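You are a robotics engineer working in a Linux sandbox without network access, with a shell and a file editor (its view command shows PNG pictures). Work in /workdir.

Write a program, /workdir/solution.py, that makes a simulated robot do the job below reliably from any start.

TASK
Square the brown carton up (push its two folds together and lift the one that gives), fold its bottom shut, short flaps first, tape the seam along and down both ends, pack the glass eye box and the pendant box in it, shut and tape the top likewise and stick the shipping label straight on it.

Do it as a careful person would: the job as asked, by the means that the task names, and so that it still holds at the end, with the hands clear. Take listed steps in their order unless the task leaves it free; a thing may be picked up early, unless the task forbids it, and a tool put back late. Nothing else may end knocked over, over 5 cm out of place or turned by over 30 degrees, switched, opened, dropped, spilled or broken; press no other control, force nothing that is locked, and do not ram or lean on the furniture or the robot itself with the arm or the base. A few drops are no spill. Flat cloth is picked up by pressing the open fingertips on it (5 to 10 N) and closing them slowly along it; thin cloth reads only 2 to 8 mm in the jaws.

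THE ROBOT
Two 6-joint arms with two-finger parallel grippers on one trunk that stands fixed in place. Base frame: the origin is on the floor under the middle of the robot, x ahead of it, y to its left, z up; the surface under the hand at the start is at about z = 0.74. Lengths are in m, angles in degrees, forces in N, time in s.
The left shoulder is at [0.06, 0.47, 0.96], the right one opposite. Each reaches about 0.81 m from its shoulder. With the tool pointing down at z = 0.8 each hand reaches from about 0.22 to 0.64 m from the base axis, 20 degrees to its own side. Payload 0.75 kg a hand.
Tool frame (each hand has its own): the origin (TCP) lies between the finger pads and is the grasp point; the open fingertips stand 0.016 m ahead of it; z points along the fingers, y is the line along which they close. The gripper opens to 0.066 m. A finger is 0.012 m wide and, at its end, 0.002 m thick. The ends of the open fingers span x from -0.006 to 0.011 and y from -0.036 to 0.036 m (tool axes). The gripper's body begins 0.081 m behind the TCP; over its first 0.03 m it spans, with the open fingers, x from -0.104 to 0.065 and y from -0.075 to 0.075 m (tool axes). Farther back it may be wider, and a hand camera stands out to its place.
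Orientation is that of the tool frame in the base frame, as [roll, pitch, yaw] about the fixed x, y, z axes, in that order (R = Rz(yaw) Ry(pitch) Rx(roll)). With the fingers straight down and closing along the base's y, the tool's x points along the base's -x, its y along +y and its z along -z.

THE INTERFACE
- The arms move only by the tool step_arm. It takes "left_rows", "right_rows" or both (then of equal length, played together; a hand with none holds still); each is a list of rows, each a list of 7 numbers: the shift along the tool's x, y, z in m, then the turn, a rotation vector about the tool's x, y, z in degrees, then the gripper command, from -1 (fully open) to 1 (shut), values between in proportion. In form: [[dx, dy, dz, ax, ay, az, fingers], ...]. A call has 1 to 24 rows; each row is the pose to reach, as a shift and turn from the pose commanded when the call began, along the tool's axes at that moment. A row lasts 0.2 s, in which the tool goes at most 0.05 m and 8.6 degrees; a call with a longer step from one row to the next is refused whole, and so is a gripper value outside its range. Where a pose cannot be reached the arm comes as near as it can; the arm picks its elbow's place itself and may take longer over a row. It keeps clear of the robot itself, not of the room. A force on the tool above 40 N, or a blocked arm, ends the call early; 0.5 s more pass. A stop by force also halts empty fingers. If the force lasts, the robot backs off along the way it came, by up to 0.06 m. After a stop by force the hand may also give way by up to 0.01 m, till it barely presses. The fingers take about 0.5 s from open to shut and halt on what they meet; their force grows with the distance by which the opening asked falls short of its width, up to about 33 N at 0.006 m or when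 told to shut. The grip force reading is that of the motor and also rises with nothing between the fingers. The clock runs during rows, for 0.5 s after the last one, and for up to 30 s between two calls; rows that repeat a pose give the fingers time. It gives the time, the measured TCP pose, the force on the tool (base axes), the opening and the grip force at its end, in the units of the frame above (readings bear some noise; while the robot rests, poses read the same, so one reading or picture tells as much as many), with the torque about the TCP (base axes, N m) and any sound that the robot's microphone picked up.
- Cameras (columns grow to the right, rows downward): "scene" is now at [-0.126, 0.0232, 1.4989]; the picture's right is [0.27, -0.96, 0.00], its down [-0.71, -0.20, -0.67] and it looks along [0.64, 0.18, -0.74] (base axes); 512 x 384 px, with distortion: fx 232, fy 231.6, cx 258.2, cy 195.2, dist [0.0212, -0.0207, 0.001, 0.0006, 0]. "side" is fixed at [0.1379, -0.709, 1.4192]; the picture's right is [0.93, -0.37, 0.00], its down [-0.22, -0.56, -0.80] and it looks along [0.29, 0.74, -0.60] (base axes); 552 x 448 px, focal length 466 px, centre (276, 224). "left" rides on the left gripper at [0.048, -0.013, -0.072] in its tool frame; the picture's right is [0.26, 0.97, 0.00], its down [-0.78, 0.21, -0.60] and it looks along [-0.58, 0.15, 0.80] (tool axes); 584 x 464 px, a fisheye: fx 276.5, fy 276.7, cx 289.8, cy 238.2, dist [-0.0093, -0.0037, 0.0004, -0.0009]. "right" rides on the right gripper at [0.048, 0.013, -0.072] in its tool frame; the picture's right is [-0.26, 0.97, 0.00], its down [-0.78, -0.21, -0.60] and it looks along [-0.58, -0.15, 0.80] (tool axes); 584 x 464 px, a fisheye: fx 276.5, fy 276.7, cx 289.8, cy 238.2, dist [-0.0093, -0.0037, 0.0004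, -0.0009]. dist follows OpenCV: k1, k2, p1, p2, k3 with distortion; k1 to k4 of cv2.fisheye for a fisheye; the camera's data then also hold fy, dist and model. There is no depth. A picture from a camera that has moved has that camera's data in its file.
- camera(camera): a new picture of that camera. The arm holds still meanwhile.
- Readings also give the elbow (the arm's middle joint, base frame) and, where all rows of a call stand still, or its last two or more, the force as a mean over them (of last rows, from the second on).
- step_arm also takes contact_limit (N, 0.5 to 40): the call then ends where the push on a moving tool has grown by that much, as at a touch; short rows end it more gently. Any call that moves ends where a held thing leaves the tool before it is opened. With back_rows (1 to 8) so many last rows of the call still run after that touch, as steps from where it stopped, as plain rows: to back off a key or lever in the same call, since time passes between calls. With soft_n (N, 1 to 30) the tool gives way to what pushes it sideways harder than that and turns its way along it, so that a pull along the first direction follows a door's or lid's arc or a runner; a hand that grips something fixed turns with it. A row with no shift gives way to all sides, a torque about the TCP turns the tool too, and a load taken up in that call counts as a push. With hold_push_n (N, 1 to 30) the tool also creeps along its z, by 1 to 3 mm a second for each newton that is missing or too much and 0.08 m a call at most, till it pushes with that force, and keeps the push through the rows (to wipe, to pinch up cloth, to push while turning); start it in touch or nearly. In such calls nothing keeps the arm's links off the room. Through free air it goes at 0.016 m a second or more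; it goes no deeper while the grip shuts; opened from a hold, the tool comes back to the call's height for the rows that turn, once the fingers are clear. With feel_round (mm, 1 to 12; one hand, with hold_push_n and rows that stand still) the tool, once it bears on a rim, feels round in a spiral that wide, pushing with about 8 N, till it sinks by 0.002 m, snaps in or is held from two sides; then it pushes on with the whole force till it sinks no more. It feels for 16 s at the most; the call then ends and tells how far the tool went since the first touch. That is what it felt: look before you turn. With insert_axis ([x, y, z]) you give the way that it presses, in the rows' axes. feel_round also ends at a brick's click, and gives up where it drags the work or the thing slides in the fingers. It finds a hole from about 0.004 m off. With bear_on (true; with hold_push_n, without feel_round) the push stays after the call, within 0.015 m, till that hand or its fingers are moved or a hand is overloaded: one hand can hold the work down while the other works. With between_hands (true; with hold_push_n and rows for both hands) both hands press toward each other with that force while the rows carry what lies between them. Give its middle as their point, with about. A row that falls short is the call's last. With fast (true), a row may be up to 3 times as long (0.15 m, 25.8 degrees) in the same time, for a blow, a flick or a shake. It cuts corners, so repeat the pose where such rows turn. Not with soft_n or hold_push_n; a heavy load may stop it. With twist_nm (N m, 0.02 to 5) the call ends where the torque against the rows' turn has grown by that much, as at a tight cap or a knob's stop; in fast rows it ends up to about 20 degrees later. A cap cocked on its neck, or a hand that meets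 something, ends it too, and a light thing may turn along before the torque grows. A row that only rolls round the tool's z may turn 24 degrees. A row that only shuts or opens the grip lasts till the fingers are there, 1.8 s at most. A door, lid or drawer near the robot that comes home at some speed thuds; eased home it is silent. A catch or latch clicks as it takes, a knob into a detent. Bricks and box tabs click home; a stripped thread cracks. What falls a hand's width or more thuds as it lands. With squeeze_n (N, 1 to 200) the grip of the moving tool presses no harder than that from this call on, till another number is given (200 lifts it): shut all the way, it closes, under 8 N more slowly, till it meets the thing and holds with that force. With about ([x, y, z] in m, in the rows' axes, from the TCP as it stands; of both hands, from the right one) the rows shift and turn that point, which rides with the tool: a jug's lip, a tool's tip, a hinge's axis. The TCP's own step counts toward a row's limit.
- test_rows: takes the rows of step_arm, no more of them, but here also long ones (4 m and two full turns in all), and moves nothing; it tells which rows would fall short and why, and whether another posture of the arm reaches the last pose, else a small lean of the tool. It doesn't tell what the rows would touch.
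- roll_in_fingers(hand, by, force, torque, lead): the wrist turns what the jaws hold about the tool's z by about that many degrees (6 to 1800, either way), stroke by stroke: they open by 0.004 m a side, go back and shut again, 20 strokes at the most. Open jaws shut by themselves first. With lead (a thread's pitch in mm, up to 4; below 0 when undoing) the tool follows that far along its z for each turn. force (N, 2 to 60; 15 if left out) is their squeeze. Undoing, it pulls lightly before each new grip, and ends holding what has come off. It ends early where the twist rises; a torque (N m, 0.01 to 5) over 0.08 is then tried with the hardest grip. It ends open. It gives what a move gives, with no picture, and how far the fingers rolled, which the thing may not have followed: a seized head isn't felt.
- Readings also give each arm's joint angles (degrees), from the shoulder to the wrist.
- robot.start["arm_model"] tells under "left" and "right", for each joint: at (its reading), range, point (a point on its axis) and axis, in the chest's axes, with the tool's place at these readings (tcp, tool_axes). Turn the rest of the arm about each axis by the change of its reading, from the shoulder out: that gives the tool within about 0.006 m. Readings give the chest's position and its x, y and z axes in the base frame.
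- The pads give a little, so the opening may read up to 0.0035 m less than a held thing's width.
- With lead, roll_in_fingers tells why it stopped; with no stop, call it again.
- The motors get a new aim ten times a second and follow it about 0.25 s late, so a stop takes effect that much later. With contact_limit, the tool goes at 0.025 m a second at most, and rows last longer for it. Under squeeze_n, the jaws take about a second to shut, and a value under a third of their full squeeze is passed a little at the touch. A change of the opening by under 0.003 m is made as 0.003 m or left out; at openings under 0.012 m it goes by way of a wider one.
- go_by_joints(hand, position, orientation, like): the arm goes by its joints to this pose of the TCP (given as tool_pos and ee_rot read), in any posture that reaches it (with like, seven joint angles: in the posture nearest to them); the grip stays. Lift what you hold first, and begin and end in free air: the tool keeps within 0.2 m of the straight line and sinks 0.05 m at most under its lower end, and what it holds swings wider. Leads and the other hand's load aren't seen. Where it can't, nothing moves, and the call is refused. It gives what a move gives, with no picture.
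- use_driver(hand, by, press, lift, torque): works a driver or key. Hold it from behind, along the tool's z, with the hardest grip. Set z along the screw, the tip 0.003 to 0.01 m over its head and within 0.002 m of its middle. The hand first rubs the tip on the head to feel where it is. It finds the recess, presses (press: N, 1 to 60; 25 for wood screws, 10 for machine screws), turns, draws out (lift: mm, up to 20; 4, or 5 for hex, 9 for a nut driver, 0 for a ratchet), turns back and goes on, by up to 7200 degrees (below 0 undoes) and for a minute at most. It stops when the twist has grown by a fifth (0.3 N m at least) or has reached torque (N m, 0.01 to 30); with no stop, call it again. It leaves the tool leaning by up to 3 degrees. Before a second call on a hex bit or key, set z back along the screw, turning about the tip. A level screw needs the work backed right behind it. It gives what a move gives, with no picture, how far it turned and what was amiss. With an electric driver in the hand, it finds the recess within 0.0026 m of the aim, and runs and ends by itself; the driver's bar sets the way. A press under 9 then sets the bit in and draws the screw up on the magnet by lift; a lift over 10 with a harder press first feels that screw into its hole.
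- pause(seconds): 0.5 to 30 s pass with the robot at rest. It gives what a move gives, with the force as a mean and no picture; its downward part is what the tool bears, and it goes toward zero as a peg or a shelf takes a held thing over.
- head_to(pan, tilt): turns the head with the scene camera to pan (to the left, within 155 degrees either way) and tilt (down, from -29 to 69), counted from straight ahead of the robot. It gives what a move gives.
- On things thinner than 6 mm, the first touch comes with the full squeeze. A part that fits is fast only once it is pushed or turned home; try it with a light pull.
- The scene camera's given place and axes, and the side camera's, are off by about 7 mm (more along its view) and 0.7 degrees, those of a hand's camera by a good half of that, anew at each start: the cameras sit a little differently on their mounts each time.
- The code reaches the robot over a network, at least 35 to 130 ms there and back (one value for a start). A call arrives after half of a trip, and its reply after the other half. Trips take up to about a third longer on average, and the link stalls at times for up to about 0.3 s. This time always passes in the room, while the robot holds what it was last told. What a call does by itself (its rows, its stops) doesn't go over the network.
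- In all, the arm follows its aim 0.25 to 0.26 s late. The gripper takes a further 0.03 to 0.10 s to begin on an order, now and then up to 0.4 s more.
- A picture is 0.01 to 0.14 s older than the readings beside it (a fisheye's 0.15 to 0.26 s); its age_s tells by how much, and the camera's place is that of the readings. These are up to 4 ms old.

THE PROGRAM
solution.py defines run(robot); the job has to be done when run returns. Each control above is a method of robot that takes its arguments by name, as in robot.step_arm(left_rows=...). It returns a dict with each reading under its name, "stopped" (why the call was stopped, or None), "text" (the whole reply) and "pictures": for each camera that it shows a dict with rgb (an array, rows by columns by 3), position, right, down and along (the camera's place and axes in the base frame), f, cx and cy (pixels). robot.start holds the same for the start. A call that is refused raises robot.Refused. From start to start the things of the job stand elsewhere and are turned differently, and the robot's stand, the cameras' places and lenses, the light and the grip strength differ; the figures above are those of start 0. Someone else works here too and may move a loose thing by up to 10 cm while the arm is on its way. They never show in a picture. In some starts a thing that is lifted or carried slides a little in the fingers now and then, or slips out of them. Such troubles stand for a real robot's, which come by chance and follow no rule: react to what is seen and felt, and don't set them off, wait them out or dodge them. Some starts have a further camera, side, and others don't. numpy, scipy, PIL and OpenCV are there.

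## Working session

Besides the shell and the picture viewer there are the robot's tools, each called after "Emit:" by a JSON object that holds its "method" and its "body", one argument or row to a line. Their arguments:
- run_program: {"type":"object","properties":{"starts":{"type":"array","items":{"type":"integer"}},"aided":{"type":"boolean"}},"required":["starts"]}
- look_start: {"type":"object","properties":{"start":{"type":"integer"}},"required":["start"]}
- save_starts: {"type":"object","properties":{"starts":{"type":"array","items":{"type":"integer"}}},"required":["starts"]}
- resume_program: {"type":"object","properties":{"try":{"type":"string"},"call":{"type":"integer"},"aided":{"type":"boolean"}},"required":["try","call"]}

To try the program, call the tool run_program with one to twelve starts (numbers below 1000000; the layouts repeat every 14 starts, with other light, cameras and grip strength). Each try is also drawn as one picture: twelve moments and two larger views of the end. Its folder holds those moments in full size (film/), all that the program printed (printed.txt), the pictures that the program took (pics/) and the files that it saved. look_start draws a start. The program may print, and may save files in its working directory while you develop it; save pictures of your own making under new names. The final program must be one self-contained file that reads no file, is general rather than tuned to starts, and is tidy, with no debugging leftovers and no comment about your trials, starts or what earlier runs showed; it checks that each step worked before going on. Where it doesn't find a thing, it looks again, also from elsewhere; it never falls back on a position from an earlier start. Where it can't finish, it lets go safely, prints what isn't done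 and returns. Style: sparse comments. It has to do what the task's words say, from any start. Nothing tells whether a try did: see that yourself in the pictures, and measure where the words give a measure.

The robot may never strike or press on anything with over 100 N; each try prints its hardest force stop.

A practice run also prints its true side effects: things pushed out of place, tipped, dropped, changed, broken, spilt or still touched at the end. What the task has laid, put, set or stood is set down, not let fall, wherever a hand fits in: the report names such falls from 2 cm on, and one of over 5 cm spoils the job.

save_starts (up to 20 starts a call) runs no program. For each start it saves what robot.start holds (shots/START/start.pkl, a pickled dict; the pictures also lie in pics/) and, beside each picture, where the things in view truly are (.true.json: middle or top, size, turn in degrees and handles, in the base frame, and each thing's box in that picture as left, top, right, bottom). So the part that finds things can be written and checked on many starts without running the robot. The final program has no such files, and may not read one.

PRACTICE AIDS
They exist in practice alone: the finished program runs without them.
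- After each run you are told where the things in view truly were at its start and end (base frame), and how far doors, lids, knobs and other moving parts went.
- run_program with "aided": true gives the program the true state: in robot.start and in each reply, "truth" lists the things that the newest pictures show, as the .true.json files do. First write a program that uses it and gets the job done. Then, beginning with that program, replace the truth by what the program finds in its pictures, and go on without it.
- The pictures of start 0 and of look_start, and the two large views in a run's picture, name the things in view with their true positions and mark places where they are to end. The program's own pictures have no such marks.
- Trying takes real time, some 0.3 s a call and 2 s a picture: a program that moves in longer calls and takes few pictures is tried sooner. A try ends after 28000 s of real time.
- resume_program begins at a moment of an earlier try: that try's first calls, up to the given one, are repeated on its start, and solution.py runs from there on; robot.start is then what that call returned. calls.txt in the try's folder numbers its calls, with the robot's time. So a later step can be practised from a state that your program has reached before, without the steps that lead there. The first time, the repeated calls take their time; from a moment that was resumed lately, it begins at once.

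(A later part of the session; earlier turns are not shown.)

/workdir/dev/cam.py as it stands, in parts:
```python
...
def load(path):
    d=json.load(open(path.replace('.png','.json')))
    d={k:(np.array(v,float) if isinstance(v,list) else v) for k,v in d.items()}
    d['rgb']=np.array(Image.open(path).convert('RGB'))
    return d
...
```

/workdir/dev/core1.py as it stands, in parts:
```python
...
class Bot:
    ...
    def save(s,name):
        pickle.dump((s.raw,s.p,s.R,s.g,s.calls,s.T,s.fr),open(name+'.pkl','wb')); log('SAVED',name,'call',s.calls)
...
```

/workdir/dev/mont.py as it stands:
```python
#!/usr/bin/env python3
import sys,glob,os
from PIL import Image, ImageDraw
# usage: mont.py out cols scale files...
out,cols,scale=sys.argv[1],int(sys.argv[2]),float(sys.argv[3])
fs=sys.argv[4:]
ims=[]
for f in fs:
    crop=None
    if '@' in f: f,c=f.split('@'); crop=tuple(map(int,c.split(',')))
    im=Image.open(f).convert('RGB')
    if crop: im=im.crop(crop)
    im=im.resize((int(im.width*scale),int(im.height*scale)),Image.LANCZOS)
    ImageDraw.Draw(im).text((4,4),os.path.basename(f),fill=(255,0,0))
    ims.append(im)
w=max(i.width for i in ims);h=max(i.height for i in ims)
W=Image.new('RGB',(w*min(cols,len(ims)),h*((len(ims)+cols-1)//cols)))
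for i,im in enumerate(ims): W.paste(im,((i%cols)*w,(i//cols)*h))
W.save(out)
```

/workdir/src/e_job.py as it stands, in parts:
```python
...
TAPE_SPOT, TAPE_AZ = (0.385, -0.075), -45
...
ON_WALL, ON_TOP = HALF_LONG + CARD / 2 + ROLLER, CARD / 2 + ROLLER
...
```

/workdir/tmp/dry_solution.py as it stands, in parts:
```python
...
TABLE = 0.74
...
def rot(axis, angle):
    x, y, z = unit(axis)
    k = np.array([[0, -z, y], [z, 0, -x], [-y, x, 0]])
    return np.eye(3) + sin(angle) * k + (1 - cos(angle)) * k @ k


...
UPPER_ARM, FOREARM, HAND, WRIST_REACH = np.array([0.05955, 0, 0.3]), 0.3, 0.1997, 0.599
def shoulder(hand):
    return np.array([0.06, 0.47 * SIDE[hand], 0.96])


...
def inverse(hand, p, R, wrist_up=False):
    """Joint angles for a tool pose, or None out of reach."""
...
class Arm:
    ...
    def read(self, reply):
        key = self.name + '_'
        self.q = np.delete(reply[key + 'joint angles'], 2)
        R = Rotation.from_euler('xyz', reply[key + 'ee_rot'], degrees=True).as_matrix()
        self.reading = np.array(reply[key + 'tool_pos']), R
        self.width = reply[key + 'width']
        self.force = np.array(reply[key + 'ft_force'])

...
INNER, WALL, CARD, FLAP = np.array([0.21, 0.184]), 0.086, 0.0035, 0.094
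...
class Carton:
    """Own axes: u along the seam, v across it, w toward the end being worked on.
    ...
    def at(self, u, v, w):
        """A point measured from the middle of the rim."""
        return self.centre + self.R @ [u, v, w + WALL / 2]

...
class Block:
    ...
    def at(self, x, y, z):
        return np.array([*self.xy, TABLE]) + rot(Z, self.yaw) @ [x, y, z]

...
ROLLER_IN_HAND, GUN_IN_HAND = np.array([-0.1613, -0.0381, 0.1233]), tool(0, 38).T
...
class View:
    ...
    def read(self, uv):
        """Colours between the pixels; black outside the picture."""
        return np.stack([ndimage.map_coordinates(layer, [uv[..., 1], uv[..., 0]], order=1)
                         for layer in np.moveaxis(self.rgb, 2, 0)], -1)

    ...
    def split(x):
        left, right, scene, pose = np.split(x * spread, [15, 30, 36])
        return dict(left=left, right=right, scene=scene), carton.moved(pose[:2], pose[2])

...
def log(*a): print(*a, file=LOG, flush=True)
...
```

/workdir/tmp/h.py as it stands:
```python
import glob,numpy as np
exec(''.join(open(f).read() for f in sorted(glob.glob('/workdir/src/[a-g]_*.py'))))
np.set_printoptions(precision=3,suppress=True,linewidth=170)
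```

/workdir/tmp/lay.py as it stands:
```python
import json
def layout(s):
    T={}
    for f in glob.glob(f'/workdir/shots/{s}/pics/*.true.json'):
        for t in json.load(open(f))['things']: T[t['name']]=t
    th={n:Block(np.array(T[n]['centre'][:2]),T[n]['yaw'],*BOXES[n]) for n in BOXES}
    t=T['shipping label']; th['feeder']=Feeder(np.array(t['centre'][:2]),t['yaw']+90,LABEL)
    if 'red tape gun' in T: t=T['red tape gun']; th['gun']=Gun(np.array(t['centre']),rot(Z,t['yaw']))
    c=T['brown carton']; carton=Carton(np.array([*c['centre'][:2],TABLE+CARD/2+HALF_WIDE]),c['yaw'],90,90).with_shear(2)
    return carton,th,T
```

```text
truly, at the start (base frame, m): brown carton middle [0.446, -0.042, 0.742], turned -91.0 degrees; glass eye box middle [0.362, 0.175, 0.765], turned -86.0 degrees; brown carton inside top [0.409, -0.041, 0.836], turned -91.0 degrees; pendant box middle [0.45, 0.18, 0.76], turned -93.0 degrees; shipping label middle [0.56, 0.18, 0.815], turned -90.0 degrees; brown carton back bottom flap middle [0.353, -0.225, 0.752], turned to 0.0 degrees (shut 90.0, open 0.0); brown carton right bottom flap middle [0.357, -0.238, 0.745], turned to -0.0 degrees (shut 90.0, open 0.0); brown carton left bottom flap middle [0.36, -0.028, 0.749], turned to 0.0 degrees (shut 90.0, open 0.0); brown carton front bottom flap middle [0.356, -0.04, 0.742], turned to 0.0 degrees (shut 90.0, open 0.0); brown carton back wall middle [0.443, -0.226, 0.752], turned to 178.0 degrees (shut 90.0, open 0.0); brown carton right wall middle [0.443, -0.239, 0.745], turned to 2.0 degrees (shut 90.0, open 0.0); brown carton left wall middle [0.446, -0.029, 0.749], turned to 2.0 degrees (shut 90.0, open 0.0); brown carton back top flap middle [0.534, -0.228, 0.752], turned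 to 0.0 degrees (shut 90.0, open 0.0); brown carton right top flap middle [0.529, -0.24, 0.745], turned to -0.0 degrees (shut 90.0, open 0.0); brown carton left top flap middle [0.532, -0.03, 0.749], turned to 0.0 degrees (shut 90.0, open 0.0); brown carton front top flap middle [0.536, -0.043, 0.742], turned to 0.0 degrees (shut 90.0, open 0.0)
truly, at the end (base frame, m): glass eye box middle [0.366, 0.187, 0.765], turned -84.0 degrees; brown carton inside top [0.4, -0.055, 0.914], turned 176.0 degrees; pendant box middle [0.45, 0.18, 0.76], turned -93.0 degrees; shipping label middle [0.56, 0.18, 0.815], turned -90.0 degrees; brown carton right bottom flap middle [0.337, -0.052, 0.916], turned to 89.8 degrees (shut 90.0, open 0.0); brown carton right wall middle [0.29, -0.048, 0.876], turned to 87.9 degrees (shut 90.0, open 0.0); brown carton front bottom flap middle [0.403, -0.008, 0.92], turned to 90.0 degrees (shut 90.0, open 0.0); brown carton back wall middle [0.387, -0.149, 0.876], turned to 92.1 degrees (shut 90.0, open 0.0); brown carton back bottom flap middle [0.39, -0.102, 0.92], turned to 90.0 degrees (shut 90.0, open 0.0); brown carton right top flap middle [0.291, -0.047, 0.79], turned to 0.7 degrees (shut 90.0, open 0.0); brown carton back top flap middle [0.387, -0.146, 0.786], turned to 3.2 degrees (shut 90.0, open 0.0); brown carton front top flap middle [0.406, 0.037, 0.786], turned to 2.6 degrees (shut 90.0, open 0.0); brown carton left bottom flap middle [0.457, -0.057, 0.916], turned to 89.8 degrees (shut 90.0, open 0.0); brown carton left wall middle [0.503, -0.062, 0.876], turned to 87.9 degrees (shut 90.0, open 0.0); brown carton left top flap middle [0.503, -0.062, 0.79], turned to 0.4 degrees (shut 90.0, open 0.0); label feeder middle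 [0.586, 0.18, 0.777], turned -90.0 degrees
truly, parts that move: brown carton back bottom flap turns from 90 (shut) to 0 (open) degrees: 0 at the start, -5.2 to 90.3 on the way, 90 at the end; brown carton right bottom flap turns from 90 (shut) to 0 (open) degrees: -0 at the start, -40.1 to 93.1 on the way, 89.8 at the end; brown carton left bottom flap turns from 90 (shut) to 0 (open) degrees: 0 at the start, -41.2 to 93.6 on the way, 89.8 at the end; brown carton front bottom flap turns from 90 (shut) to 0 (open) degrees: 0 at the start, -1.9 to 90.3 on the way, 90 at the end; brown carton back wall turns from 90 (shut) to 0 (open) degrees: 178 at the start, 45 to 178 on the way, 92.1 at the end; brown carton right wall turns from 90 (shut) to 0 (open) degrees: 2 at the start, 2 to 135 on the way, 87.9 at the end; brown carton left wall turns from 90 (shut) to 0 (open) degrees: 2 at the start, 2 to 135 on the way, 87.9 at the end; brown carton back top flap turns from 90 (shut) to 0 (open) degrees: 0 at the start, -14.7 to 17.4 on the way, 3.2 at the end

start 11: the program ran to its end; ended at 689 s after 357 calls; force stops 1, the hardest at 40 N; side effects: carton back bottom is still touched; picture: runs/098_start11/film.png
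truly, at the start (base frame, m): brown carton middle [0.502, -0.06, 0.742], turned -90.0 degrees; glass eye box middle [0.341, 0.203, 0.765], turned 64.0 degrees; brown carton inside top [0.465, -0.06, 0.836], turned -90.0 degrees; pendant box middle [0.44, 0.172, 0.76], turned -98.0 degrees; shipping label middle [0.533, 0.218, 0.815], turned -90.0 degrees; brown carton left bottom flap middle [0.416, -0.047, 0.749], turned to 0.0 degrees (shut 90.0, open 0.0); brown carton front bottom flap middle [0.412, -0.06, 0.742], turned to 0.0 degrees (shut 90.0, open 0.0); brown carton back bottom flap middle [0.411, -0.245, 0.752], turned to 0.0 degrees (shut 90.0, open 0.0); brown carton left wall middle [0.502, -0.048, 0.749], turned to 2.0 degrees (shut 90.0, open 0.0); brown carton back wall middle [0.501, -0.245, 0.752], turned to 178.0 degrees (shut 90.0, open 0.0); label feeder middle [0.559, 0.218, 0.777], turned -90.0 degrees; brown carton left top flap middle [0.588, -0.048, 0.749], turned to 0.0 degrees (shut 90.0, open 0.0); brown carton front top flap middle [0.592, -0.061, 0.742], turned to 0.0 degrees (shut 90.0, open 0.0); brown carton back top flap middle [0.591, -0.246, 0.752], turned to 0.0 degrees (shut 90.0, open 0.0)
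truly, at the end (base frame, m): brown carton middle [0.447, -0.01, 0.872], turned -163.0 degrees; glass eye box middle [0.345, 0.208, 0.765], turned 68.0 degrees; brown carton inside top [0.475, -0.099, 0.912], turned -163.0 degrees; pendant box middle [0.453, 0.188, 0.76], turned -95.0 degrees; shipping label middle [0.533, 0.218, 0.815], turned -90.0 degrees; brown carton back bottom flap middle [0.483, -0.146, 0.919], turned to 89.9 degrees (shut 90.0, open 0.0); brown carton right bottom flap middle [0.415, -0.119, 0.914], turned to 89.7 degrees (shut 90.0, open 0.0); brown carton back wall middle [0.497, -0.192, 0.876], turned to 92.1 degrees (shut 90.0, open 0.0); brown carton right wall middle [0.37, -0.133, 0.874], turned to 87.9 degrees (shut 90.0, open 0.0); brown carton front top flap middle [0.443, 0.003, 0.785], turned to -19.4 degrees (shut 90.0, open 0.0); brown carton front bottom flap middle [0.461, -0.054, 0.917], turned to 89.9 degrees (shut 90.0, open 0.0); brown carton back top flap middle [0.497, -0.193, 0.786], turned to 1.0 degrees (shut 90.0, open 0.0); brown carton left bottom flap middle [0.529, -0.081, 0.914], turned to 89.7 degrees (shut 90.0, open 0.0); brown carton right top flap middle [0.368, -0.135, 0.788], turned to -2.9 degrees (shut 90.0, open 0.0); brown carton left wall middle [0.574, -0.07, 0.874], turned to 87.9 degrees (shut 90.0, open 0.0); label feeder middle [0.559, 0.218, 0.777], turned -90.0 degrees
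truly, parts that move: brown carton left bottom flap turns from 90 (shut) to 0 (open) degrees: 0 at the start, -40.2 to 95.3 on the way, 89.7 at the end; brown carton front bottom flap turns from 90 (shut) to 0 (open) degrees: 0 at the start, -1.4 to 90.4 on the way, 89.9 at the end; brown carton back bottom flap turns from 90 (shut) to 0 (open) degrees: 0 at the start, -4.8 to 90.3 on the way, 89.9 at the end; brown carton left wall turns from 90 (shut) to 0 (open) degrees: 2 at the start, 2 to 135 on the way, 87.9 at the end; brown carton back wall turns from 90 (shut) to 0 (open) degrees: 178 at the start, 45 to 178 on the way, 92.1 at the end; brown carton left top flap turns from 90 (shut) to 0 (open) degrees: 0 at the start, 0 to 2.2 on the way, 1.3 at the end; brown carton front top flap turns from 90 (shut) to 0 (open) degrees: 0 at the start, -19.4 to 16.7 on the way, -19.4 at the end; brown carton back top flap turns from 90 (shut) to 0 (open) degrees: 0 at the start, -2.2 to 17.2 on the way, 1 at the end

start 12: the program ran to its end; ended at 144 s after 82 calls; force stops 1, the hardest at 40 N; side effects: carton left is still touched; carton right is still touched; picture: runs/098_start12/film.png
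truly, at the start (base frame, m): brown carton middle [0.412, -0.028, 0.742], turned -90.0 degrees; glass eye box middle [0.29, 0.163, 0.765], turned -104.0 degrees; brown carton inside top [0.375, -0.028, 0.836], turned -90.0 degrees; pendant box middle [0.4, 0.18, 0.76], turned -93.0 degrees; shipping label middle [0.51, 0.18, 0.815], turned -90.0 degrees; brown carton left wall middle [0.412, -0.015, 0.749], turned to 2.0 degrees (shut 90.0, open 0.0); brown carton back wall middle [0.412, -0.212, 0.752], turned to 178.0 degrees (shut 90.0, open 0.0); brown carton left bottom flap middle [0.326, -0.015, 0.749], turned to 0.0 degrees (shut 90.0, open 0.0); brown carton front bottom flap middle [0.322, -0.028, 0.742], turned to 0.0 degrees (shut 90.0, open 0.0); brown carton back bottom flap middle [0.322, -0.212, 0.752], turned to 0.0 degrees (shut 90.0, open 0.0); brown carton left top flap middle [0.498, -0.015, 0.749], turned to 0.0 degrees (shut 90.0, open 0.0); brown carton front top flap middle [0.502, -0.028, 0.742], turned to 0.0 degrees (shut 90.0, open 0.0); brown carton back top flap middle [0.502, -0.212, 0.752], turned to 0.0 degrees (shut 90.0, open 0.0); label feeder middle [0.536, 0.18, 0.777], turned -90.0 degrees; red tape gun middle [0.474, -0.426, 0.769], turned 10.0 degrees; leaflet middle [0.809, -0.12, 0.873], turned -90.0 degrees
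truly, at the end (base frame, m): brown carton middle [0.417, -0.07, 0.759], turned -91.0 degrees; glass eye box middle [0.29, 0.163, 0.765], turned -104.0 degrees; brown carton inside top [0.381, -0.055, 0.853], turned -91.0 degrees; pendant box middle [0.4, 0.18, 0.76], turned -93.0 degrees; shipping label middle [0.51, 0.18, 0.815], turned -90.0 degrees; brown carton left wall middle [0.418, -0.042, 0.798], turned to 25.3 degrees (shut 90.0, open 0.0); brown carton right wall middle [0.414, -0.251, 0.828], turned to 25.3 degrees (shut 90.0, open 0.0); brown carton back wall middle [0.415, -0.222, 0.867], turned to 154.7 degrees (shut 90.0, open 0.0); brown carton right top flap middle [0.501, -0.253, 0.827], turned to -0.0 degrees (shut 90.0, open 0.0); brown carton back top flap middle [0.505, -0.224, 0.866], turned to 0.0 degrees (shut 90.0, open 0.0); brown carton left bottom flap middle [0.332, -0.04, 0.799], turned to 0.0 degrees (shut 90.0, open 0.0); brown carton left top flap middle [0.504, -0.043, 0.798], turned to 0.0 degrees (shut 90.0, open 0.0); brown carton front bottom flap middle [0.327, -0.069, 0.76], turned to 0.0 degrees (shut 90.0, open 0.0); brown carton right bottom flap middle [0.328, -0.249, 0.829], turned to -0.0 degrees (shut 90.0, open 0.0); brown carton back bottom flap middle [0.325, -0.221, 0.868], turned to 0.0 degrees (shut 90.0, open 0.0); brown carton front top flap middle [0.507, -0.072, 0.758], turned to 0.1 degrees (shut 90.0, open 0.0)
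truly, parts that move: brown carton left wall turns from 90 (shut) to 0 (open) degrees: 2 at the start, 2 to 26.7 on the way, 25.3 at the end; brown carton back wall turns from 90 (shut) to 0 (open) degrees: 178 at the start, 153.3 to 178 on the way, 154.7 at the end; brown carton left bottom flap turns from 90 (shut) to 0 (open) degrees: 0 at the start, 0 to 0 on the way, 0 at the end; brown carton front bottom flap turns from 90 (shut) to 0 (open) degrees: 0 at the start, 0 to 0 on the way, 0 at the end; brown carton back bottom flap turns from 90 (shut) to 0 (open) degrees: 0 at the start, 0 to 0 on the way, 0 at the end; brown carton left top flap turns from 90 (shut) to 0 (open) degrees: 0 at the start, 0 to 0 on the way, 0 at the end; brown carton front top flap turns from 90 (shut) to 0 (open) degrees: 0 at the start, 0 to 0.1 on the way, 0.1 at the end; brown carton back top flap turns from 90 (shut) to 0 (open) degrees: 0 at the start, 0 to 0 on the way, 0 at the end

start 13: the program ran to its end; ended at 409 s after 237 calls; force stops 0; side effects: parcel gun is still touched; picture: runs/098_start13/film.png
truly, at the start (base frame, m): brown carton middle [0.362, 0.072, 0.742], turned -90.0 degrees; glass eye box middle [0.262, 0.275, 0.765], turned -86.0 degrees; brown carton inside top [0.325, 0.072, 0.836], turned -90.0 degrees; pendant box middle [0.349, 0.3, 0.76], turned -94.0 degrees; shipping label middle [0.46, 0.28, 0.815], turned -90.0 degrees; brown carton back wall middle [0.362, -0.112, 0.752], turned to 178.0 degrees (shut 90.0, open 0.0); brown carton left wall middle [0.362, 0.085, 0.749], turned to 2.0 degrees (shut 90.0, open 0.0); brown carton back bottom flap middle [0.272, -0.112, 0.752], turned to 0.0 degrees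 (shut 90.0, open 0.0); brown carton left bottom flap middle [0.276, 0.085, 0.749], turned to 0.0 degrees (shut 90.0, open 0.0); brown carton front bottom flap middle [0.272, 0.072, 0.742], turned to 0.0 degrees (shut 90.0, open 0.0); brown carton back top flap middle [0.452, -0.112, 0.752], turned to 0.0 degrees (shut 90.0, open 0.0); brown carton left top flap middle [0.448, 0.085, 0.749], turned to 0.0 degrees (shut 90.0, open 0.0); brown carton front top flap middle [0.452, 0.072, 0.742], turned to 0.0 degrees (shut 90.0, open 0.0); brown carton right top flap middle [0.448, -0.125, 0.745], turned to -0.0 degrees (shut 90.0, open 0.0); label feeder middle [0.486, 0.28, 0.777], turned -90.0 degrees; red tape gun middle [0.424, -0.326, 0.769], turned 10.0 degrees
truly, at the end (base frame, m): glass eye box middle [0.262, 0.275, 0.765], turned -86.0 degrees; brown carton inside top [0.327, 0.04, 0.836], turned -92.0 degrees; pendant box middle [0.349, 0.3, 0.76], turned -94.0 degrees; shipping label middle [0.46, 0.28, 0.815], turned -90.0 degrees; red tape gun middle [0.56, -0.239, 0.951], turned 137.0 degrees; brown carton left wall middle [0.364, 0.058, 0.777], turned to 20.2 degrees (shut 90.0, open 0.0); brown carton back wall middle [0.359, -0.135, 0.81], turned to 159.8 degrees (shut 90.0, open 0.0); brown carton left bottom flap middle [0.278, 0.06, 0.777], turned to 0.0 degrees (shut 90.0, open 0.0); brown carton back bottom flap middle [0.269, -0.132, 0.809], turned to 0.1 degrees (shut 90.0, open 0.0); brown carton front bottom flap middle [0.274, 0.041, 0.742], turned to 0.0 degrees (shut 90.0, open 0.0); brown carton left top flap middle [0.45, 0.055, 0.777], turned to 0.0 degrees (shut 90.0, open 0.0); brown carton back top flap middle [0.449, -0.137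, 0.809], turned to 0.1 degrees (shut 90.0, open 0.0); brown carton right bottom flap middle [0.272, -0.151, 0.774], turned to -0.0 degrees (shut 90.0, open 0.0); brown carton front top flap middle [0.454, 0.036, 0.742], turned to 0.1 degrees (shut 90.0, open 0.0); brown carton right top flap middle [0.445, -0.156, 0.774], turned to 0.0 degrees (shut 90.0, open 0.0); leaflet middle [0.759, -0.02, 0.873], turned -90.0 degrees
truly, parts that move: brown carton back wall turns from 90 (shut) to 0 (open) degrees: 178 at the start, 86.3 to 178 on the way, 159.8 at the end; brown carton left wall turns from 90 (shut) to 0 (open) degrees: 2 at the start, 2 to 93.7 on the way, 20.2 at the end; brown carton back bottom flap turns from 90 (shut) to 0 (open) degrees: 0 at the start, 0 to 0.1 on the way, 0.1 at the end; brown carton left bottom flap turns from 90 (shut) to 0 (open) degrees: 0 at the start, 0 to 0 on the way, 0 at the end; brown carton front bottom flap turns from 90 (shut) to 0 (open) degrees: 0 at the start, 0 to 0 on the way, 0 at the end; brown carton back top flap turns from 90 (shut) to 0 (open) degrees: 0 at the start, 0 to 0.1 on the way, 0.1 at the end; brown carton left top flap turns from 90 (shut) to 0 (open) degrees: 0 at the start, 0 to 0 on the way, 0 at the end; brown carton front top flap turns from 90 (shut) to 0 (open) degrees: 0 at the start, 0 to 0.1 on the way, 0.1 at the end
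```

```bash
cd /workdir; cat > errs <<'EOF'
#!/bin/bash
# errs RUNNUMBER : last step and error of each start
for d in $(ls -d /workdir/runs/$1_start* | sort -V); do echo "$(basename $d) $(grep STEP $d/log.txt | tail -1 | cut -c6-) $(grep -E 'ERROR' $d/log.txt | sed 's/the readings are from.*measured one//; s/Trouble//' | cut -c7-${W:-210})"; done
EOF
chmod +x errs; ./errs 098; for s in 2 3 12 13 9; do echo == $s; grep -A36 'STEP 1 ' runs/098_start$s/log.txt | grep -E 'PEEK|NOTE' | cut -c1-70 | head -6 | tr '\n' ' '; echo; done
```

```text
098_start2 1 square_up ('stopped in row 10 (left hand): the force on the tool passed its limit at 41 N (') square_up:961 play:1498 play:296
098_start3 1 square_up ('stopped in row 15 (left hand): the force on the tool passed its limit at 40 N (') square_up:961 play:1498 play:296
098_start4 30 bring_gun AttributeError("'NoneType' object has no attribute 'at'") bring_gun:1307
098_start5 9 lay_tape ('the right hand cannot reach [ 0.438 -0.114  1.172]') lay_tape:1333 roll:1288 play:1498 play:281 commands:211
098_start6 8 bring_gun AttributeError("'NoneType' object has no attribute 'at'") bring_gun:1307
098_start7 8 bring_gun AttributeError("'NoneType' object has no attribute 'at'") bring_gun:1307
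098_start8 8 bring_gun AttributeError("'NoneType' object has no attribute 'at'") bring_gun:1307
098_start9 34 stick_label 
098_start10 18 <lambda> ('stopped in row 4 (right hand): the force on the tool passed its limit at 40 N (') <lambda>:1470 take_near_flaps:980 line:305 play:1498 play:296
098_start11 18 <lambda> ('stopped in row 2 (right hand): the force on the tool passed its limit at 40 N (') <lambda>:1470 stand_up:1023 line:305 play:1498 play:296
098_start12 1 square_up ('stopped in row 6 (left hand): the force on the tool passed its limit at 40 N (') square_up:961 play:1498 play:296
098_start13 9 lay_tape ('the tape did not take on the end wall') lay_tape:1322
== 2
  PEEK 78 [0.308, 0.085, 0.742] -88.0 0 sh 5.3   PEEK 80 [0.308, 0.085, 0.742] -88.0 0 sh 18.6   NOTE span 9.1 
== 3
  PEEK 77 [0.411, -0.044, 0.742] -76.0 0 sh 7.2   PEEK 79 [0.41, -0.044, 0.742] -76.0 0 sh 19.7   NOTE span 10.0 
== 12
  PEEK 77 [0.414, -0.028, 0.742] -91.0 0 sh 6.1   PEEK 79 [0.413, -0.028, 0.742] -91.0 0 sh 19.0   NOTE span 10.1   PEEK 81 [0.415, -0.06, 0.754] -91.0 6 sh 26.7 
== 13
  PEEK 77 [0.362, 0.072, 0.742] -90.0 0 sh 5.4   PEEK 79 [0.363, 0.07, 0.742] -91.0 0 sh 18.6   NOTE span 9.0   PEEK 81 [0.365, 0.033, 0.75] -92.0 4 sh 30.4   PEEK 83 [0.364, -0.036, 0.745] -91.0 2 sh 64.2   PEEK 85 [0.361, -0.035, 0.75] -90.0 4 sh 92.4 
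== 9
  PEEK 78 [0.362, -0.028, 0.742] -90.0 0 sh 5.6   PEEK 80 [0.362, -0.028, 0.742] -90.0 0 sh 18.8   NOTE span 9.8   PEEK 82 [0.369, -0.065, 0.75] -92.0 4 sh 31.0   PEEK 84 [0.364, -0.134, 0.744] -91.0 1 sh 63.4   PEEK 86 [0.362, -0.134, 0.749] -90.0 4 sh 92.0 
```

```bash
cd /workdir; for s in 2 3 12 13 9; do echo == $s; grep -A36 'STEP 1 ' runs/098_start$s/log.txt | grep -A8 'NOTE span' | grep -v 'NOTE\|ERROR\|PEEK' | cut -c1-120 | head -4; done;  python3 dev/mont.py tmp/m.png 3 1.6 $(for s in 2 3 12; do ls runs/098_start$s/film/* | tail -1 | sed 's/$/@150,80,420,330/'; done); ls runs/098_start2/film/
```

```text
== 2
81 143s l(308,185,757) e0,0,0 r0 F-1,2,7 w0.0 r(343,-188,860) e0,0,0 r0 F-1,-2,1 w66.0  stopped in row 10 (left hand): t
== 3
80 143s l(384,37,758) e0,0,0 r0 F-1,0,2 w0.0 r(458,-320,879) e0,0,0 r0 F-1,-3,1 w65.9  stopped in row 15 (left hand): th
== 12
80 142s l(400,30,759) e12,21,-2 r3 F-6,15,14 w0.0 r(429,-304,886) e2,-5,-1 r0 F0,-3,-4 w66.1  
82 144s l(415,41,757) e0,0,0 r0 F-3,3,3 w0.0 r(434,-316,899) e0,0,0 r0 F1,-2,2 w66.1  stopped in row 6 (left hand): the 
== 13
80 147s l(350,133,759) e9,15,-2 r2 F-2,10,11 w0.0 r(377,-204,885) e1,-7,-3 r1 F0,-3,-3 w66.0  
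82 150s l(352,80,760) e5,3,-1 r0 F-2,4,0 w0.0 r(378,-211,927) e2,-4,0 r0 F0,-2,-1 w66.0  
84 154s l(352,85,767) e1,2,-2 r0 F1,0,1 w0.0 r(377,-134,944) e2,-2,2 r0 F-3,-6,2 w66.0  
86 156s r(377,-134,941) e2,2,5 r1 F0,0,11 w65.8  
== 9
81 146s l(348,32,759) e14,16,-2 r2 F-1,8,10 w0.0 r(376,-305,884) e3,-6,0 r1 F0,-3,-2 w66.0  
83 149s l(350,-21,760) e6,4,-2 r1 F-2,4,0 w0.0 r(378,-312,925) e1,-3,1 r0 F0,-2,-2 w66.0  
85 153s l(350,-16,766) e2,3,-3 r0 F0,0,1 w0.0 r(377,-234,943) e3,-3,2 r0 F-2,-4,0 w66.0  
87 154s r(377,-234,940) e3,1,6 r1 F0,0,14 w65.8  
00_0s.png
01_10s.png
02_24s.png
03_38s.png
04_50s.png
05_61s.png
06_77s.png
07_90s.png
08_116s.png
09_126s.png
10_138s.png
11_143s.png
```

```bash
cd /workdir; grep -A24 'STEP 1 ' runs/098_start13/log.txt >/dev/null; awk '/^84 /,/STEP 3/' runs/098_start13/log.txt | cut -c1-175 | head -24; echo; awk '/^85 /,/STEP 3/' runs/098_start9/log.txt | cut -c1-175 | grep -E 'SEE|PEEK'
```

```text
84 154s l(352,85,767) e1,2,-2 r0 F1,0,1 w0.0 r(377,-134,944) e2,-2,2 r0 F-3,-6,2 w66.0  
  PEEK 85 [0.361, -0.035, 0.75] -90.0 4 sh 92.4
86 156s r(377,-134,941) e2,2,5 r1 F0,0,11 w65.8  
87 158s l(352,98,770) e-1,0,-3 r0 F2,-1,-4 w0.0  
88 159s l(352,123,830) e1,1,-1 r0 F3,-2,-3 w0.0  
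89 160s l(352,183,910) e0,0,-1 r0 F3,-1,-2 w0.0  
  SEE 90 REJECTED s q0.68/0.13 (244,-43,835) az-59.1 sh91.3 L0 R2 F0 K-0 | STALE e-117,78,52 a30.9 TRUE sh20 L0 R-0 F0 K0 t4
  SEE 91 REJECTED s q0.68/0.15 (244,-45,835) az-59.4 sh91.9 L0 R-0 F0 K-1 | STALE e-117,76,52 a30.6 TRUE sh20 L0 R-0 F0 K0 t4
SAVED after1 call 91
STEP 2 set_creases
93 172s l(196,70,1024) e-2,-2,0 r0 F0,3,-1 w51.8  
94 173s l(206,70,901) e0,0,0 r0 F0,0,1 w51.8  
95 175s l(253,70,886) e0,0,0 r0 F-1,0,1 w51.8  
96 177s l(253,70,886) e1,0,-2 r0 F0,0,0 w0.0  
  SEE 97 REJECTED s q0.65/0.12 (252,-61,835) az-73.9 sh91.1 L0 R1 F0 K-0 | STALE e-109,61,52 a16.1 TRUE sh20 L0 R-0 F0 K0 t4
  SEE 98 REJECTED s q0.65/0.13 (252,-60,835) az-73.7 sh91.3 L-0 R0 F0 K-0 | STALE e-109,61,52 a16.3 TRUE sh20 L0 R-0 F0 K0 t4
99 181s r(377,-184,945) e-1,0,-1 r0 F2,4,0 w66.0  
100 182s r(377,-224,1035) e0,0,1 r0 F0,2,-2 w66.0  
  SEE 101 REJECTED s q0.65/0.13 (253,-65,835) az-75.0 sh91.3 L-0 R2 F0 K0 | STALE e-108,56,52 a15.0 TRUE sh20 L0 R-0 F0 K0 t4
  SEE 102 REJECTED s q0.66/0.14 (252,-59,835) az-73.5 sh92.0 L0 R-1 F0 K-0 | STALE e-109,62,52 a16.5 TRUE sh20 L0 R-0 F0 K0 t4
104 191s r(196,-143,1024) e-1,0,-1 r0 F0,0,1 w52.0  
105 192s r(206,-143,901) e1,0,-1 r0 F0,1,1 w52.0  
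106 194s r(253,-143,886) e0,0,-1 r0 F-1,1,2 w52.0  
107 196s r(253,-143,886) e0,0,-2 r0 F-1,0,1 w0.0  

  PEEK 86 [0.362, -0.134, 0.749] -90.0 4 sh 92.0
  SEE 91 s q0.83/0.78 (362,-134,835) az-89.9 sh89.2 L1 R-0 F1 K-1 | e0,1,0 a0.1 TRUE sh89 L0 R-0 F0 K0 t0
  SEE 97 s q0.75/0.56 (362,-134,835) az-89.9 sh88.9 L5 R0 F1 K-2 | e0,1,0 a0.1 TRUE sh89 L-1 R-0 F0 K0 t0
  SEE 100 s q0.85/0.64 (362,-135,835) az-90.2 sh88.0 L7 R-0 F2 K-1 | e0,1,0 a-0.2 TRUE sh88 L-1 R-0 F0 K0 t0
  SEE 106 s q0.81/0.56 (362,-134,835) az-90.0 sh87.8 L9 R1 F2 K-1 | e0,1,0 a0.0 TRUE sh88 L-1 R1 F0 K0 t0
  PEEK 109 [0.362, -0.132, 0.742] -90.0 0 sh 135.0
  SEE 112 s q0.83/0.45 (359,-129,843) az-89.4 sh89.8 L10 R-0 F3 K-4 | e-1,3,3 a-0.4 TRUE sh89 L-1 R0 F-0 K-1 t1
```

```bash
cd /workdir; cat > tmp/pk.py <<'EOF'
# pk.py cols scale x0,y0,x1,y1 run:n ... -> tmp/m.png
import sys,pickle,numpy as np,cv2
from PIL import Image,ImageDraw
cols,k=int(sys.argv[1]),float(sys.argv[2]); b=list(map(int,sys.argv[3].split(','))); ims=[]
for a in sys.argv[4:]:
    run,ns=a.split(':')
    for n in ns.split(','):
        p=pickle.load(open(f'/workdir/runs/{run}/see{int(n):03d}.pkl','rb'))[0]; im=np.array(p['rgb'])
        if im.shape[1]==512: im=im[b[1]:b[3],b[0]:b[2]]; im=cv2.resize(im,None,fx=k,fy=k,interpolation=cv2.INTER_CUBIC)
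        else: s=(b[2]-b[0])*k/im.shape[1]; im=cv2.resize(im,None,fx=s,fy=s,interpolation=cv2.INTER_AREA)
        im=Image.fromarray(im); ImageDraw.Draw(im).text((3,3),f'{run[9:]}:{n}',fill=(255,0,0)); ims.append(im)
w=max(i.width for i in ims);h=max(i.height for i in ims); W=Image.new('RGB',(w*min(cols,len(ims)),h*((len(ims)+cols-1)//cols)))
for i,m in enumerate(ims): W.paste(m,(i%cols*w,i//cols*h))
W.save('/workdir/tmp/m.png')
EOF
python3 tmp/pk.py 3 2.2 170,130,370,300 098_start13:85,90 098_start9:86; python3 - <<'EOF'
import pickle
for r,n in (('098_start13',85),('098_start9',86),('098_start13',83)):
    T=pickle.load(open(f'/workdir/runs/{r}/see{n:03d}.pkl','rb'))[1]
    print([(k[13:],T[k]['centre']) for k in ('brown carton','brown carton left wall','brown carton right wall','brown carton back wall')])
EOF
```

```text
Traceback (most recent call last):
  File "<stdin>", line 4, in <module>
KeyError: 'brown carton right wall'
```

View /workdir/tmp/m.png

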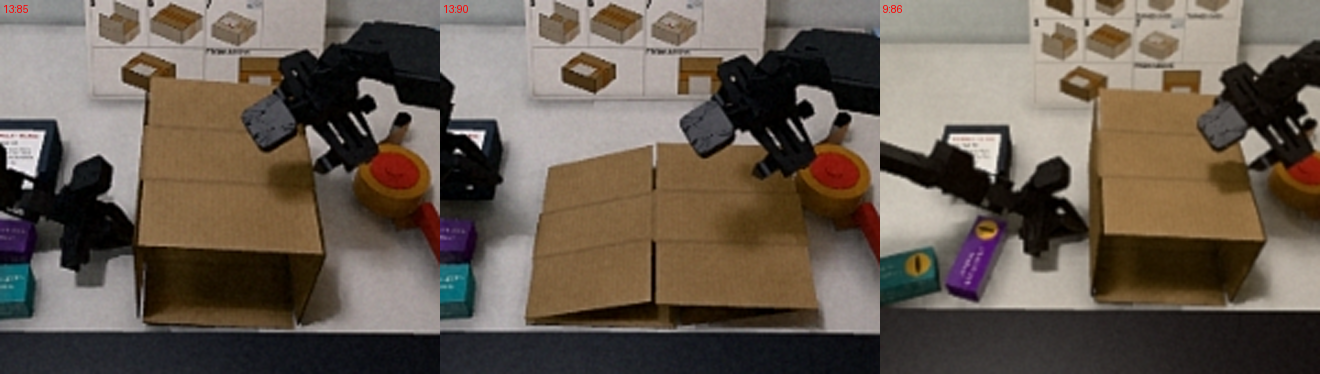

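```bash
cd /workdir; for s in 4 5 6 7 8 9 10 11; do echo == $s; grep -E 'vs prior' runs/098_start$s/log.txt | cut -c1-150; done; grep -E 'vs prior' runs/095_start[01]/log.txt | cut -d: -f2 | cut -c1-150
```

```text
== 4
  SEE 200 s q1.00/0.56 Gun (514,-203,1089) y147 | true 88,-6,47 e-3,-5,-1 vs prior 7,0,8 rot 2,-1,0
  SEE 275 s q1.00/0.61 Gun (510,-198,1089) y142 | true 33,-128,44 e20,58,2 vs prior 5,-1,0 rot 1,0,0
  SEE 497 s q1.00/0.53 Gun (514,-205,997) y145 | true 88,-9,46 e0,-3,-2 vs prior 7,4,6 rot 0,-1,1
  SEE 569 REJECTED s q1.00/0.08 Gun (505,-199,999) y141 | true 93,101,47 e-11,-110,2 vs prior 3,-4,0 rot 0,0,-1
== 5
  SEE 205 s q1.00/0.61 Gun (514,-207,1091) y136 | true 92,1,50 e-4,-5,-3 vs prior 4,2,0 rot 1,1,0
== 6
  SEE 202 REJECTED s q1.00/0.12 Gun (516,-195,1087) y140 | true 87,79,46 e-9,-80,1 vs prior 8,-7,-3 rot 0,0,-2
== 7
  SEE 201 REJECTED s q1.00/0.15 Gun (509,-192,1081) y139 | true 87,76,42 e-25,-78,1 vs prior 12,-14,-4 rot 0,0,-4
== 8
  SEE 202 REJECTED s q1.00/0.19 Gun (511,-194,1082) y136 | true 93,65,42 e-25,-62,3 vs prior 11,-13,-6 rot 0,1,-4
== 9
  SEE 201 s q1.00/0.56 Gun (514,-201,1086) y141 | true 89,-4,44 e-5,-1,-1 vs prior 8,-1,2 rot 1,0,0
  SEE 277 s q1.00/0.60 Gun (509,-199,1088) y142 | true 94,-5,46 e-5,-1,-1 vs prior 7,0,2 rot 1,0,0
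  SEE 493 s q1.00/0.50 Gun (516,-206,995) y141 | true 88,-6,44 e0,-1,-3 vs prior 9,3,3 rot 0,0,1
  SEE 569 s q1.00/0.52 Gun (504,-206,997) y146 | true 89,-12,47 e1,-3,-4 vs prior 7,5,8 rot 0,-1,1
== 10
  SEE 201 s q1.00/0.66 Gun (514,-203,1089) y144 | true 91,-6,47 e-9,-10,1 vs prior 4,-5,8 rot 1,-1,-2
  SEE 289 s q1.00/0.64 Gun (507,-198,1093) y146 | true 33,-127,51 e11,56,1 vs prior 1,-5,7 rot 2,-1,-1
== 11
  SEE 201 s q1.00/0.73 Gun (518,-203,1096) y151 | true 95,-13,54 e-4,5,-2 vs prior -2,4,13 rot 0,-2,1
  SEE 278 s q1.00/0.70 Gun (510,-201,1098) y151 | true 98,-9,55 e-9,2,0 vs prior -4,1,11 rot 0,-2,0
  SEE 203 s q1.00/0.58 Gun (515,-203,1090) y145 | true 93,0,47 e-7,-5,2 vs prior 3,-3,6 rot 2,-1,-1
  SEE 276 s q1.00/0.56 Gun (508,-196,1095) y145 | true 94,1,53 e-7,-6,1 vs prior 1,-3,5 rot 2,0,-1
  SEE 491 s q1.00/0.59 Gun (514,-213,1002) y142 | true 93,-12,51 e2,2,-3 vs prior 2,6,9 rot 1,-1,1
  SEE 567 s q1.00/0.55 Gun (503,-205,1000) y143 | true 94,-9,48 e0,1,-2 vs prior 3,6,5 rot 1,0,1
  SEE 203 s q1.00/0.57 Gun (521,-192,1090) y149 | true 77,98,47 e7,-33,1 vs prior 4,-2,-1 rot 3,-1,0
  SEE 278 s q1.00/0.51 Gun (515,-187,1092) y140 | true 90,12,50 e0,-6,-1 vs prior 2,1,-10 rot 2,1,0
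```

```bash
cd /workdir; grep CAL runs/098_start5/log.txt | cut -c1-110; for s in 10 11; do echo == $s; awk '/STEP 11/,/STEP 19/' runs/098_start$s/log.txt | grep -E 'STEP|SEE [0-9]+ (REJ[A-Z]* )?s' | grep -v Gun | cut -c1-125; done
```

```text
  CAL left [ 0.   0.1  0.2 -0.3  0.2 -1.9  0.1 -0.2 -0.1  0.1 -3.5  0.4  0.3 -1.2  0.2]
  CAL right [-0.  -0.3  0.3  0.4 -0.7 -3.8  0.2  0.2 -0.   4.9  1.3 -1.4 -1.9  0.   0.4]
  CAL scene [ 0.  -0.2 -0.2 -1.4  0.3  7.8]
== 10
STEP 11 half_turn
  SEE 241 s q0.92/0.90 (392,-23,877) az-41.2 sh86.5 L89 R93 F91 K88 | e-6,-2,1 a-0.2 TRUE sh88 L90 R90 F90 K90 t90
  SEE 249 s q0.96/0.96 (382,-76,877) az-80.8 sh87.1 L89 R93 F91 K87 | e-5,-3,1 a-0.8 TRUE sh88 L90 R90 F90 K90 t90
  SEE 258 s q0.96/0.93 (381,-77,877) az-174.3 sh91.7 L89 R93 F93 K89 | e-7,-3,1 a-0.3 TRUE sh90 L90 R90 F90 K90 t90
  SEE 266 s q0.94/0.88 (380,-75,877) az-222.7 sh86.9 L89 R93 F90 K90 | STALE e-6,-1,1 a-48.7 TRUE sh89 L90 R90 F90 K90 t90
  SEE 271 s q0.83/0.79 (382,-76,877) az-42.2 sh87.3 L90 R93 F89 K90 | STALE e-5,-2,1 a-48.2 TRUE sh89 L90 R90 F90 K90 t90
STEP 12 take_gun
STEP 13 bring_gun
  SEE 288 s q0.75/0.79 (381,-76,877) az-42.1 sh87.3 L90 R93 F87 K90 | STALE e-6,-1,1 a-48.1 TRUE sh89 L90 R90 F89 K90 t90
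STEP 14 lay_tape
STEP 15 put_gun_back
STEP 16 <lambda>
  SEE 325 s q0.86/0.42 (388,-39,877) az-109.0 sh88.4 L90 R93 F87 K90 | STALE e4,36,1 a65.0 TRUE sh88 L90 R90 F90 K89 t90
  SEE 333 s q0.75/0.52 (388,-62,877) az-107.3 sh93.6 L87 R95 F87 K90 | STALE e3,12,1 a66.7 TRUE sh88 L90 R90 F90 K89 t90
  SEE 341 s q0.78/0.49 (378,-69,877) az-95.4 sh91.9 L87 R95 F87 K90 | STALE e-6,6,1 a78.6 TRUE sh88 L90 R90 F90 K89 t90
  SEE 349 s q0.78/0.49 (378,-69,877) az-94.9 sh91.9 L87 R95 F87 K90 | STALE e-6,6,1 a79.1 TRUE sh88 L90 R90 F90 K89 t90
  SEE 357 s q0.78/0.50 (379,-70,877) az-96.1 sh92.4 L87 R95 F87 K90 | STALE e-6,5,1 a77.9 TRUE sh88 L90 R90 F90 K89 t90
  SEE 365 s q0.78/0.48 (378,-71,877) az-94.9 sh92.1 L88 R95 F87 K90 | STALE e-7,4,1 a79.1 TRUE sh88 L90 R90 F90 K89 t90
STEP 17 flip
  SEE 386 s q0.75/0.58 (441,-78,834) az-97.0 sh88.8 L2 R8 F-1 K0 | STALE e60,-98,51 a77.0 TRUE sh88 L0 R1 F5 K1 t90
STEP 18 <lambda>
== 11
STEP 11 half_turn
  SEE 236 s q0.98/0.93 (384,-77,877) az-79.9 sh87.5 L93 R91 F89 K89 | e3,7,1 a1.1 TRUE sh88 L90 Rnan F90 K90 t90
  SEE 245 s q0.98/0.90 (381,-77,877) az-172.2 sh90.3 L93 R91 F92 K90 | e-1,7,1 a0.8 TRUE sh88 L90 R90 F90 K90 t90
  SEE 253 s q0.97/0.91 (381,-75,877) az-222.8 sh87.2 L93 R91 F91 K93 | e0,6,1 a1.2 TRUE sh88 L90 R90 F90 K90 t90
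  SEE 258 s q0.84/0.84 (382,-76,877) az-42.2 sh87.6 L93 R91 F89 K91 | e1,5,1 a1.8 TRUE sh88 L90 R90 F90 K90 t90
STEP 12 take_gun
STEP 13 bring_gun
  SEE 277 s q0.78/0.81 (382,-76,877) az-42.6 sh88.0 L93 R91 F87 K90 | e1,6,1 a1.4 TRUE sh88 L90 R90 F90 K90 t90
STEP 14 lay_tape
STEP 15 put_gun_back
STEP 16 <lambda>
  SEE 312 s q0.88/0.53 (394,9,877) az-115.1 sh89.0 L93 R91 F86 K90 | e5,3,1 a-75.1 TRUE sh88 L90 R90 F90 K90 t90
  SEE 320 s q0.77/0.43 (401,-65,877) az-104.4 sh92.8 L93 R91 F86 K90 | e16,15,1 a88.6 TRUE sh88 L90 R90 F90 K90 t90
  SEE 328 s q0.83/0.41 (394,-82,877) az-87.7 sh92.9 L93 R91 F86 K90 | e8,14,1 a-89.7 TRUE sh88 L90 R90 F90 K90 t90
STEP 17 flip
  SEE 349 s q0.91/0.68 (439,-97,834) az-85.4 sh91.0 L3 R-7 F-1 K2 | e39,-68,55 a87.6 TRUE sh88 L1 R1 F6 Knan t89
STEP 18 <lambda>
```

```bash
cd /workdir; cat > tmp/t2.py <<'EOF'
exec(open('/workdir/tmp/v.py').read())
for top in (0,1):
  for az in (-41,-45,-49):
    c=Carton(np.array([*TAPE_SPOT,TABLE+WALL/2+(CARD/2 if top else FLAP)]),az)
    print('top',top,'az',az)
    pressed=ON_WALL-0.026
    for u,w,dip in [(0.12,0.08,75),(0.09,0.05,75),(ON_WALL+0.035,0.04,50),(ON_WALL+0.025,-0.03,37),(pressed,-0.03,37),(pressed,ON_TOP+0.008,45),(0.025,0,75),(-0.03,0,75),(-0.03,0.05,75),(0.10,0.06,75),(0.16,0.11,60)]:
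        R=c.R@rot(Y,180-dip)@rot(X,90)@GUN_IN_HAND.T; p=c.at(u,0,w)-R@(ROLLER_IN_HAND+[0,0,0.008])+0.012*Z
        q=inverse('right',p,R); wr=np.linalg.norm(p-HAND*R[:,2]-shoulder('right'))
        if az==-45 or (u,w)in((-0.03,0.05),(ON_WALL+0.025,-0.03)): print('  ',np.round([u,w],3),dip,np.round(p,3),None if q is None else np.round(q),round(wr,3))
EOF
python3 tmp/t2.py; tail -8 runs/098_start5/log.txt | cut -c1-170
```

```text
top 0 az -41
   [ 0.144 -0.03 ] 37 [ 0.634 -0.297  0.997] [ -1.  44.  58.  70.  78. 141.] 0.556
   [-0.03  0.05] 75 [ 0.428 -0.118  1.173] [ 36.   0.  84.  26.  48. 166.] 0.488
top 0 az -45
   [0.12 0.08] 75 [ 0.531 -0.227  1.203] [ 16.   9.  66.  36.  64. 154.] 0.538
   [0.09 0.05] 75 [ 0.51  -0.206  1.173] [ 20.   5.  77.  35.  56. 153.] 0.507
   [0.154 0.04 ] 50 [ 0.606 -0.302  1.107] [  0.  27.  62.  60.  74. 146.] 0.547
   [ 0.144 -0.03 ] 37 [ 0.618 -0.314  0.997] [ -3.  38.  70.  72.  74. 136.] 0.528
   [ 0.094 -0.03 ] 37 [ 0.582 -0.278  0.997] [  1.  31.  82.  74.  69. 132.] 0.493
   [0.094 0.021] 45 [ 0.571 -0.267  1.073] [  4.  22.  79.  66.  68. 140.] 0.504
   [0.025 0.   ] 75 [ 0.464 -0.16   1.123] [ 29.   0.  93.  34.  41. 155.] 0.458
   [-0.03  0.  ] 75 [ 0.425 -0.121  1.123] [ 38.  -2.  95.  25.  37. 167.] 0.449
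   [-0.03  0.05] 75 [ 0.425 -0.121  1.173] [ 38.  -1.  86.  21.  46. 173.] 0.482
   [0.1  0.06] 75 [ 0.517 -0.213  1.183] [ 19.   6.  74.  35.  58. 153.] 0.517
   [0.16 0.11] 60 [ 0.592 -0.288  1.203] [  3.  26.  44.  50.  80. 158.] 0.582
top 0 az -49
   [ 0.144 -0.03 ] 37 [ 0.601 -0.329  0.997] [ -4.  32.  80.  74.  71. 133.] 0.5
   [-0.03  0.05] 75 [ 0.422 -0.123  1.173] [  40.   -3.   87.   15.   44. -180.] 0.477
top 1 az -41
   [ 0.144 -0.03 ] 37 [ 0.634 -0.297  0.904] [ -1.  51.  63.  73.  74. 129.] 0.545
   [-0.03  0.05] 75 [ 0.428 -0.118  1.081] [ 36.   1. 100.  37.  33. 152.] 0.431
top 1 az -45
   [0.12 0.08] 75 [ 0.531 -0.227  1.111] [ 16.   8.  86.  43.  49. 140.] 0.48
   [0.09 0.05] 75 [ 0.51  -0.206  1.081] [ 20.   6.  95.  45.  42. 138.] 0.452
   [0.154 0.04 ] 50 [ 0.606 -0.302  1.015] [  0.  30.  75.  66.  67. 131.] 0.513
   [ 0.144 -0.03 ] 37 [ 0.618 -0.314  0.904] [ -3.  46.  74.  75.  71. 124.] 0.517
   [ 0.094 -0.03 ] 37 [ 0.582 -0.278  0.904] [  1.  39.  86.  80.  66. 119.] 0.48
   [0.094 0.021] 45 [ 0.571 -0.267  0.981] [  4.  28.  88.  73.  62. 125.] 0.475
   [0.025 0.   ] 75 [ 0.464 -0.16   1.031] [ 29.   4. 107.  50.  28. 135.] 0.408
   [-0.03  0.  ] 75 [ 0.425 -0.121  1.031] [ 38.   2. 109.  42.  22. 147.] 0.398
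   [-0.03  0.05] 75 [ 0.425 -0.121  1.081] [ 38.  -1. 102.  31.  30. 160.] 0.424
   [0.1  0.06] 75 [ 0.517 -0.213  1.091] [ 19.   6.  92.  45.  45. 139.] 0.461
   [0.16 0.11] 60 [ 0.592 -0.288  1.111] [  3.  21.  69.  55.  67. 141.] 0.531
top 1 az -49
   [ 0.144 -0.03 ] 37 [ 0.601 -0.329  0.904] [ -4.  41.  84.  78.  68. 119.] 0.488
   [-0.03  0.05] 75 [ 0.422 -0.123  1.081] [ 40.  -2. 104.  23.  27. 171.] 0.418
216 401s r(477,-152,1121) e1,-1,-2 r1 F4,3,0 w21.8 # rip, rip 
  GUN 217 top true 24,3,13 dip74 | model 19,3,11 | cmd 20,3,12 | j1 -0.1 F1,5,0 w21.8 c396,-79 az-46 F90 K90 rip, rip
218 402s l(333,-16,956) e2,-1,5 r1 F5,-8,1 w65.8  
219 403s l(248,69,1016) e2,-2,0 r0 F1,-4,1 w65.8  
220 405s r(438,-114,1121) e1,0,-2 r1 F4,3,1 w21.8 # rip 
  GUN 221 end true -31,0,14 dip74 | model -35,1,11 | cmd -34,1,12 | j1 -0.1 F1,5,1 w21.8 c396,-78 az-46 F90 K90 rip
221 0s r(438,-114,1121) e1,0,-2 r1 F4,3,1 w21.8 # rip 
ERROR Trouble('the right hand cannot reach [ 0.438 -0.114  1.172]') lay_tape:1333 roll:1288 play:1498 play:281 commands:211
```

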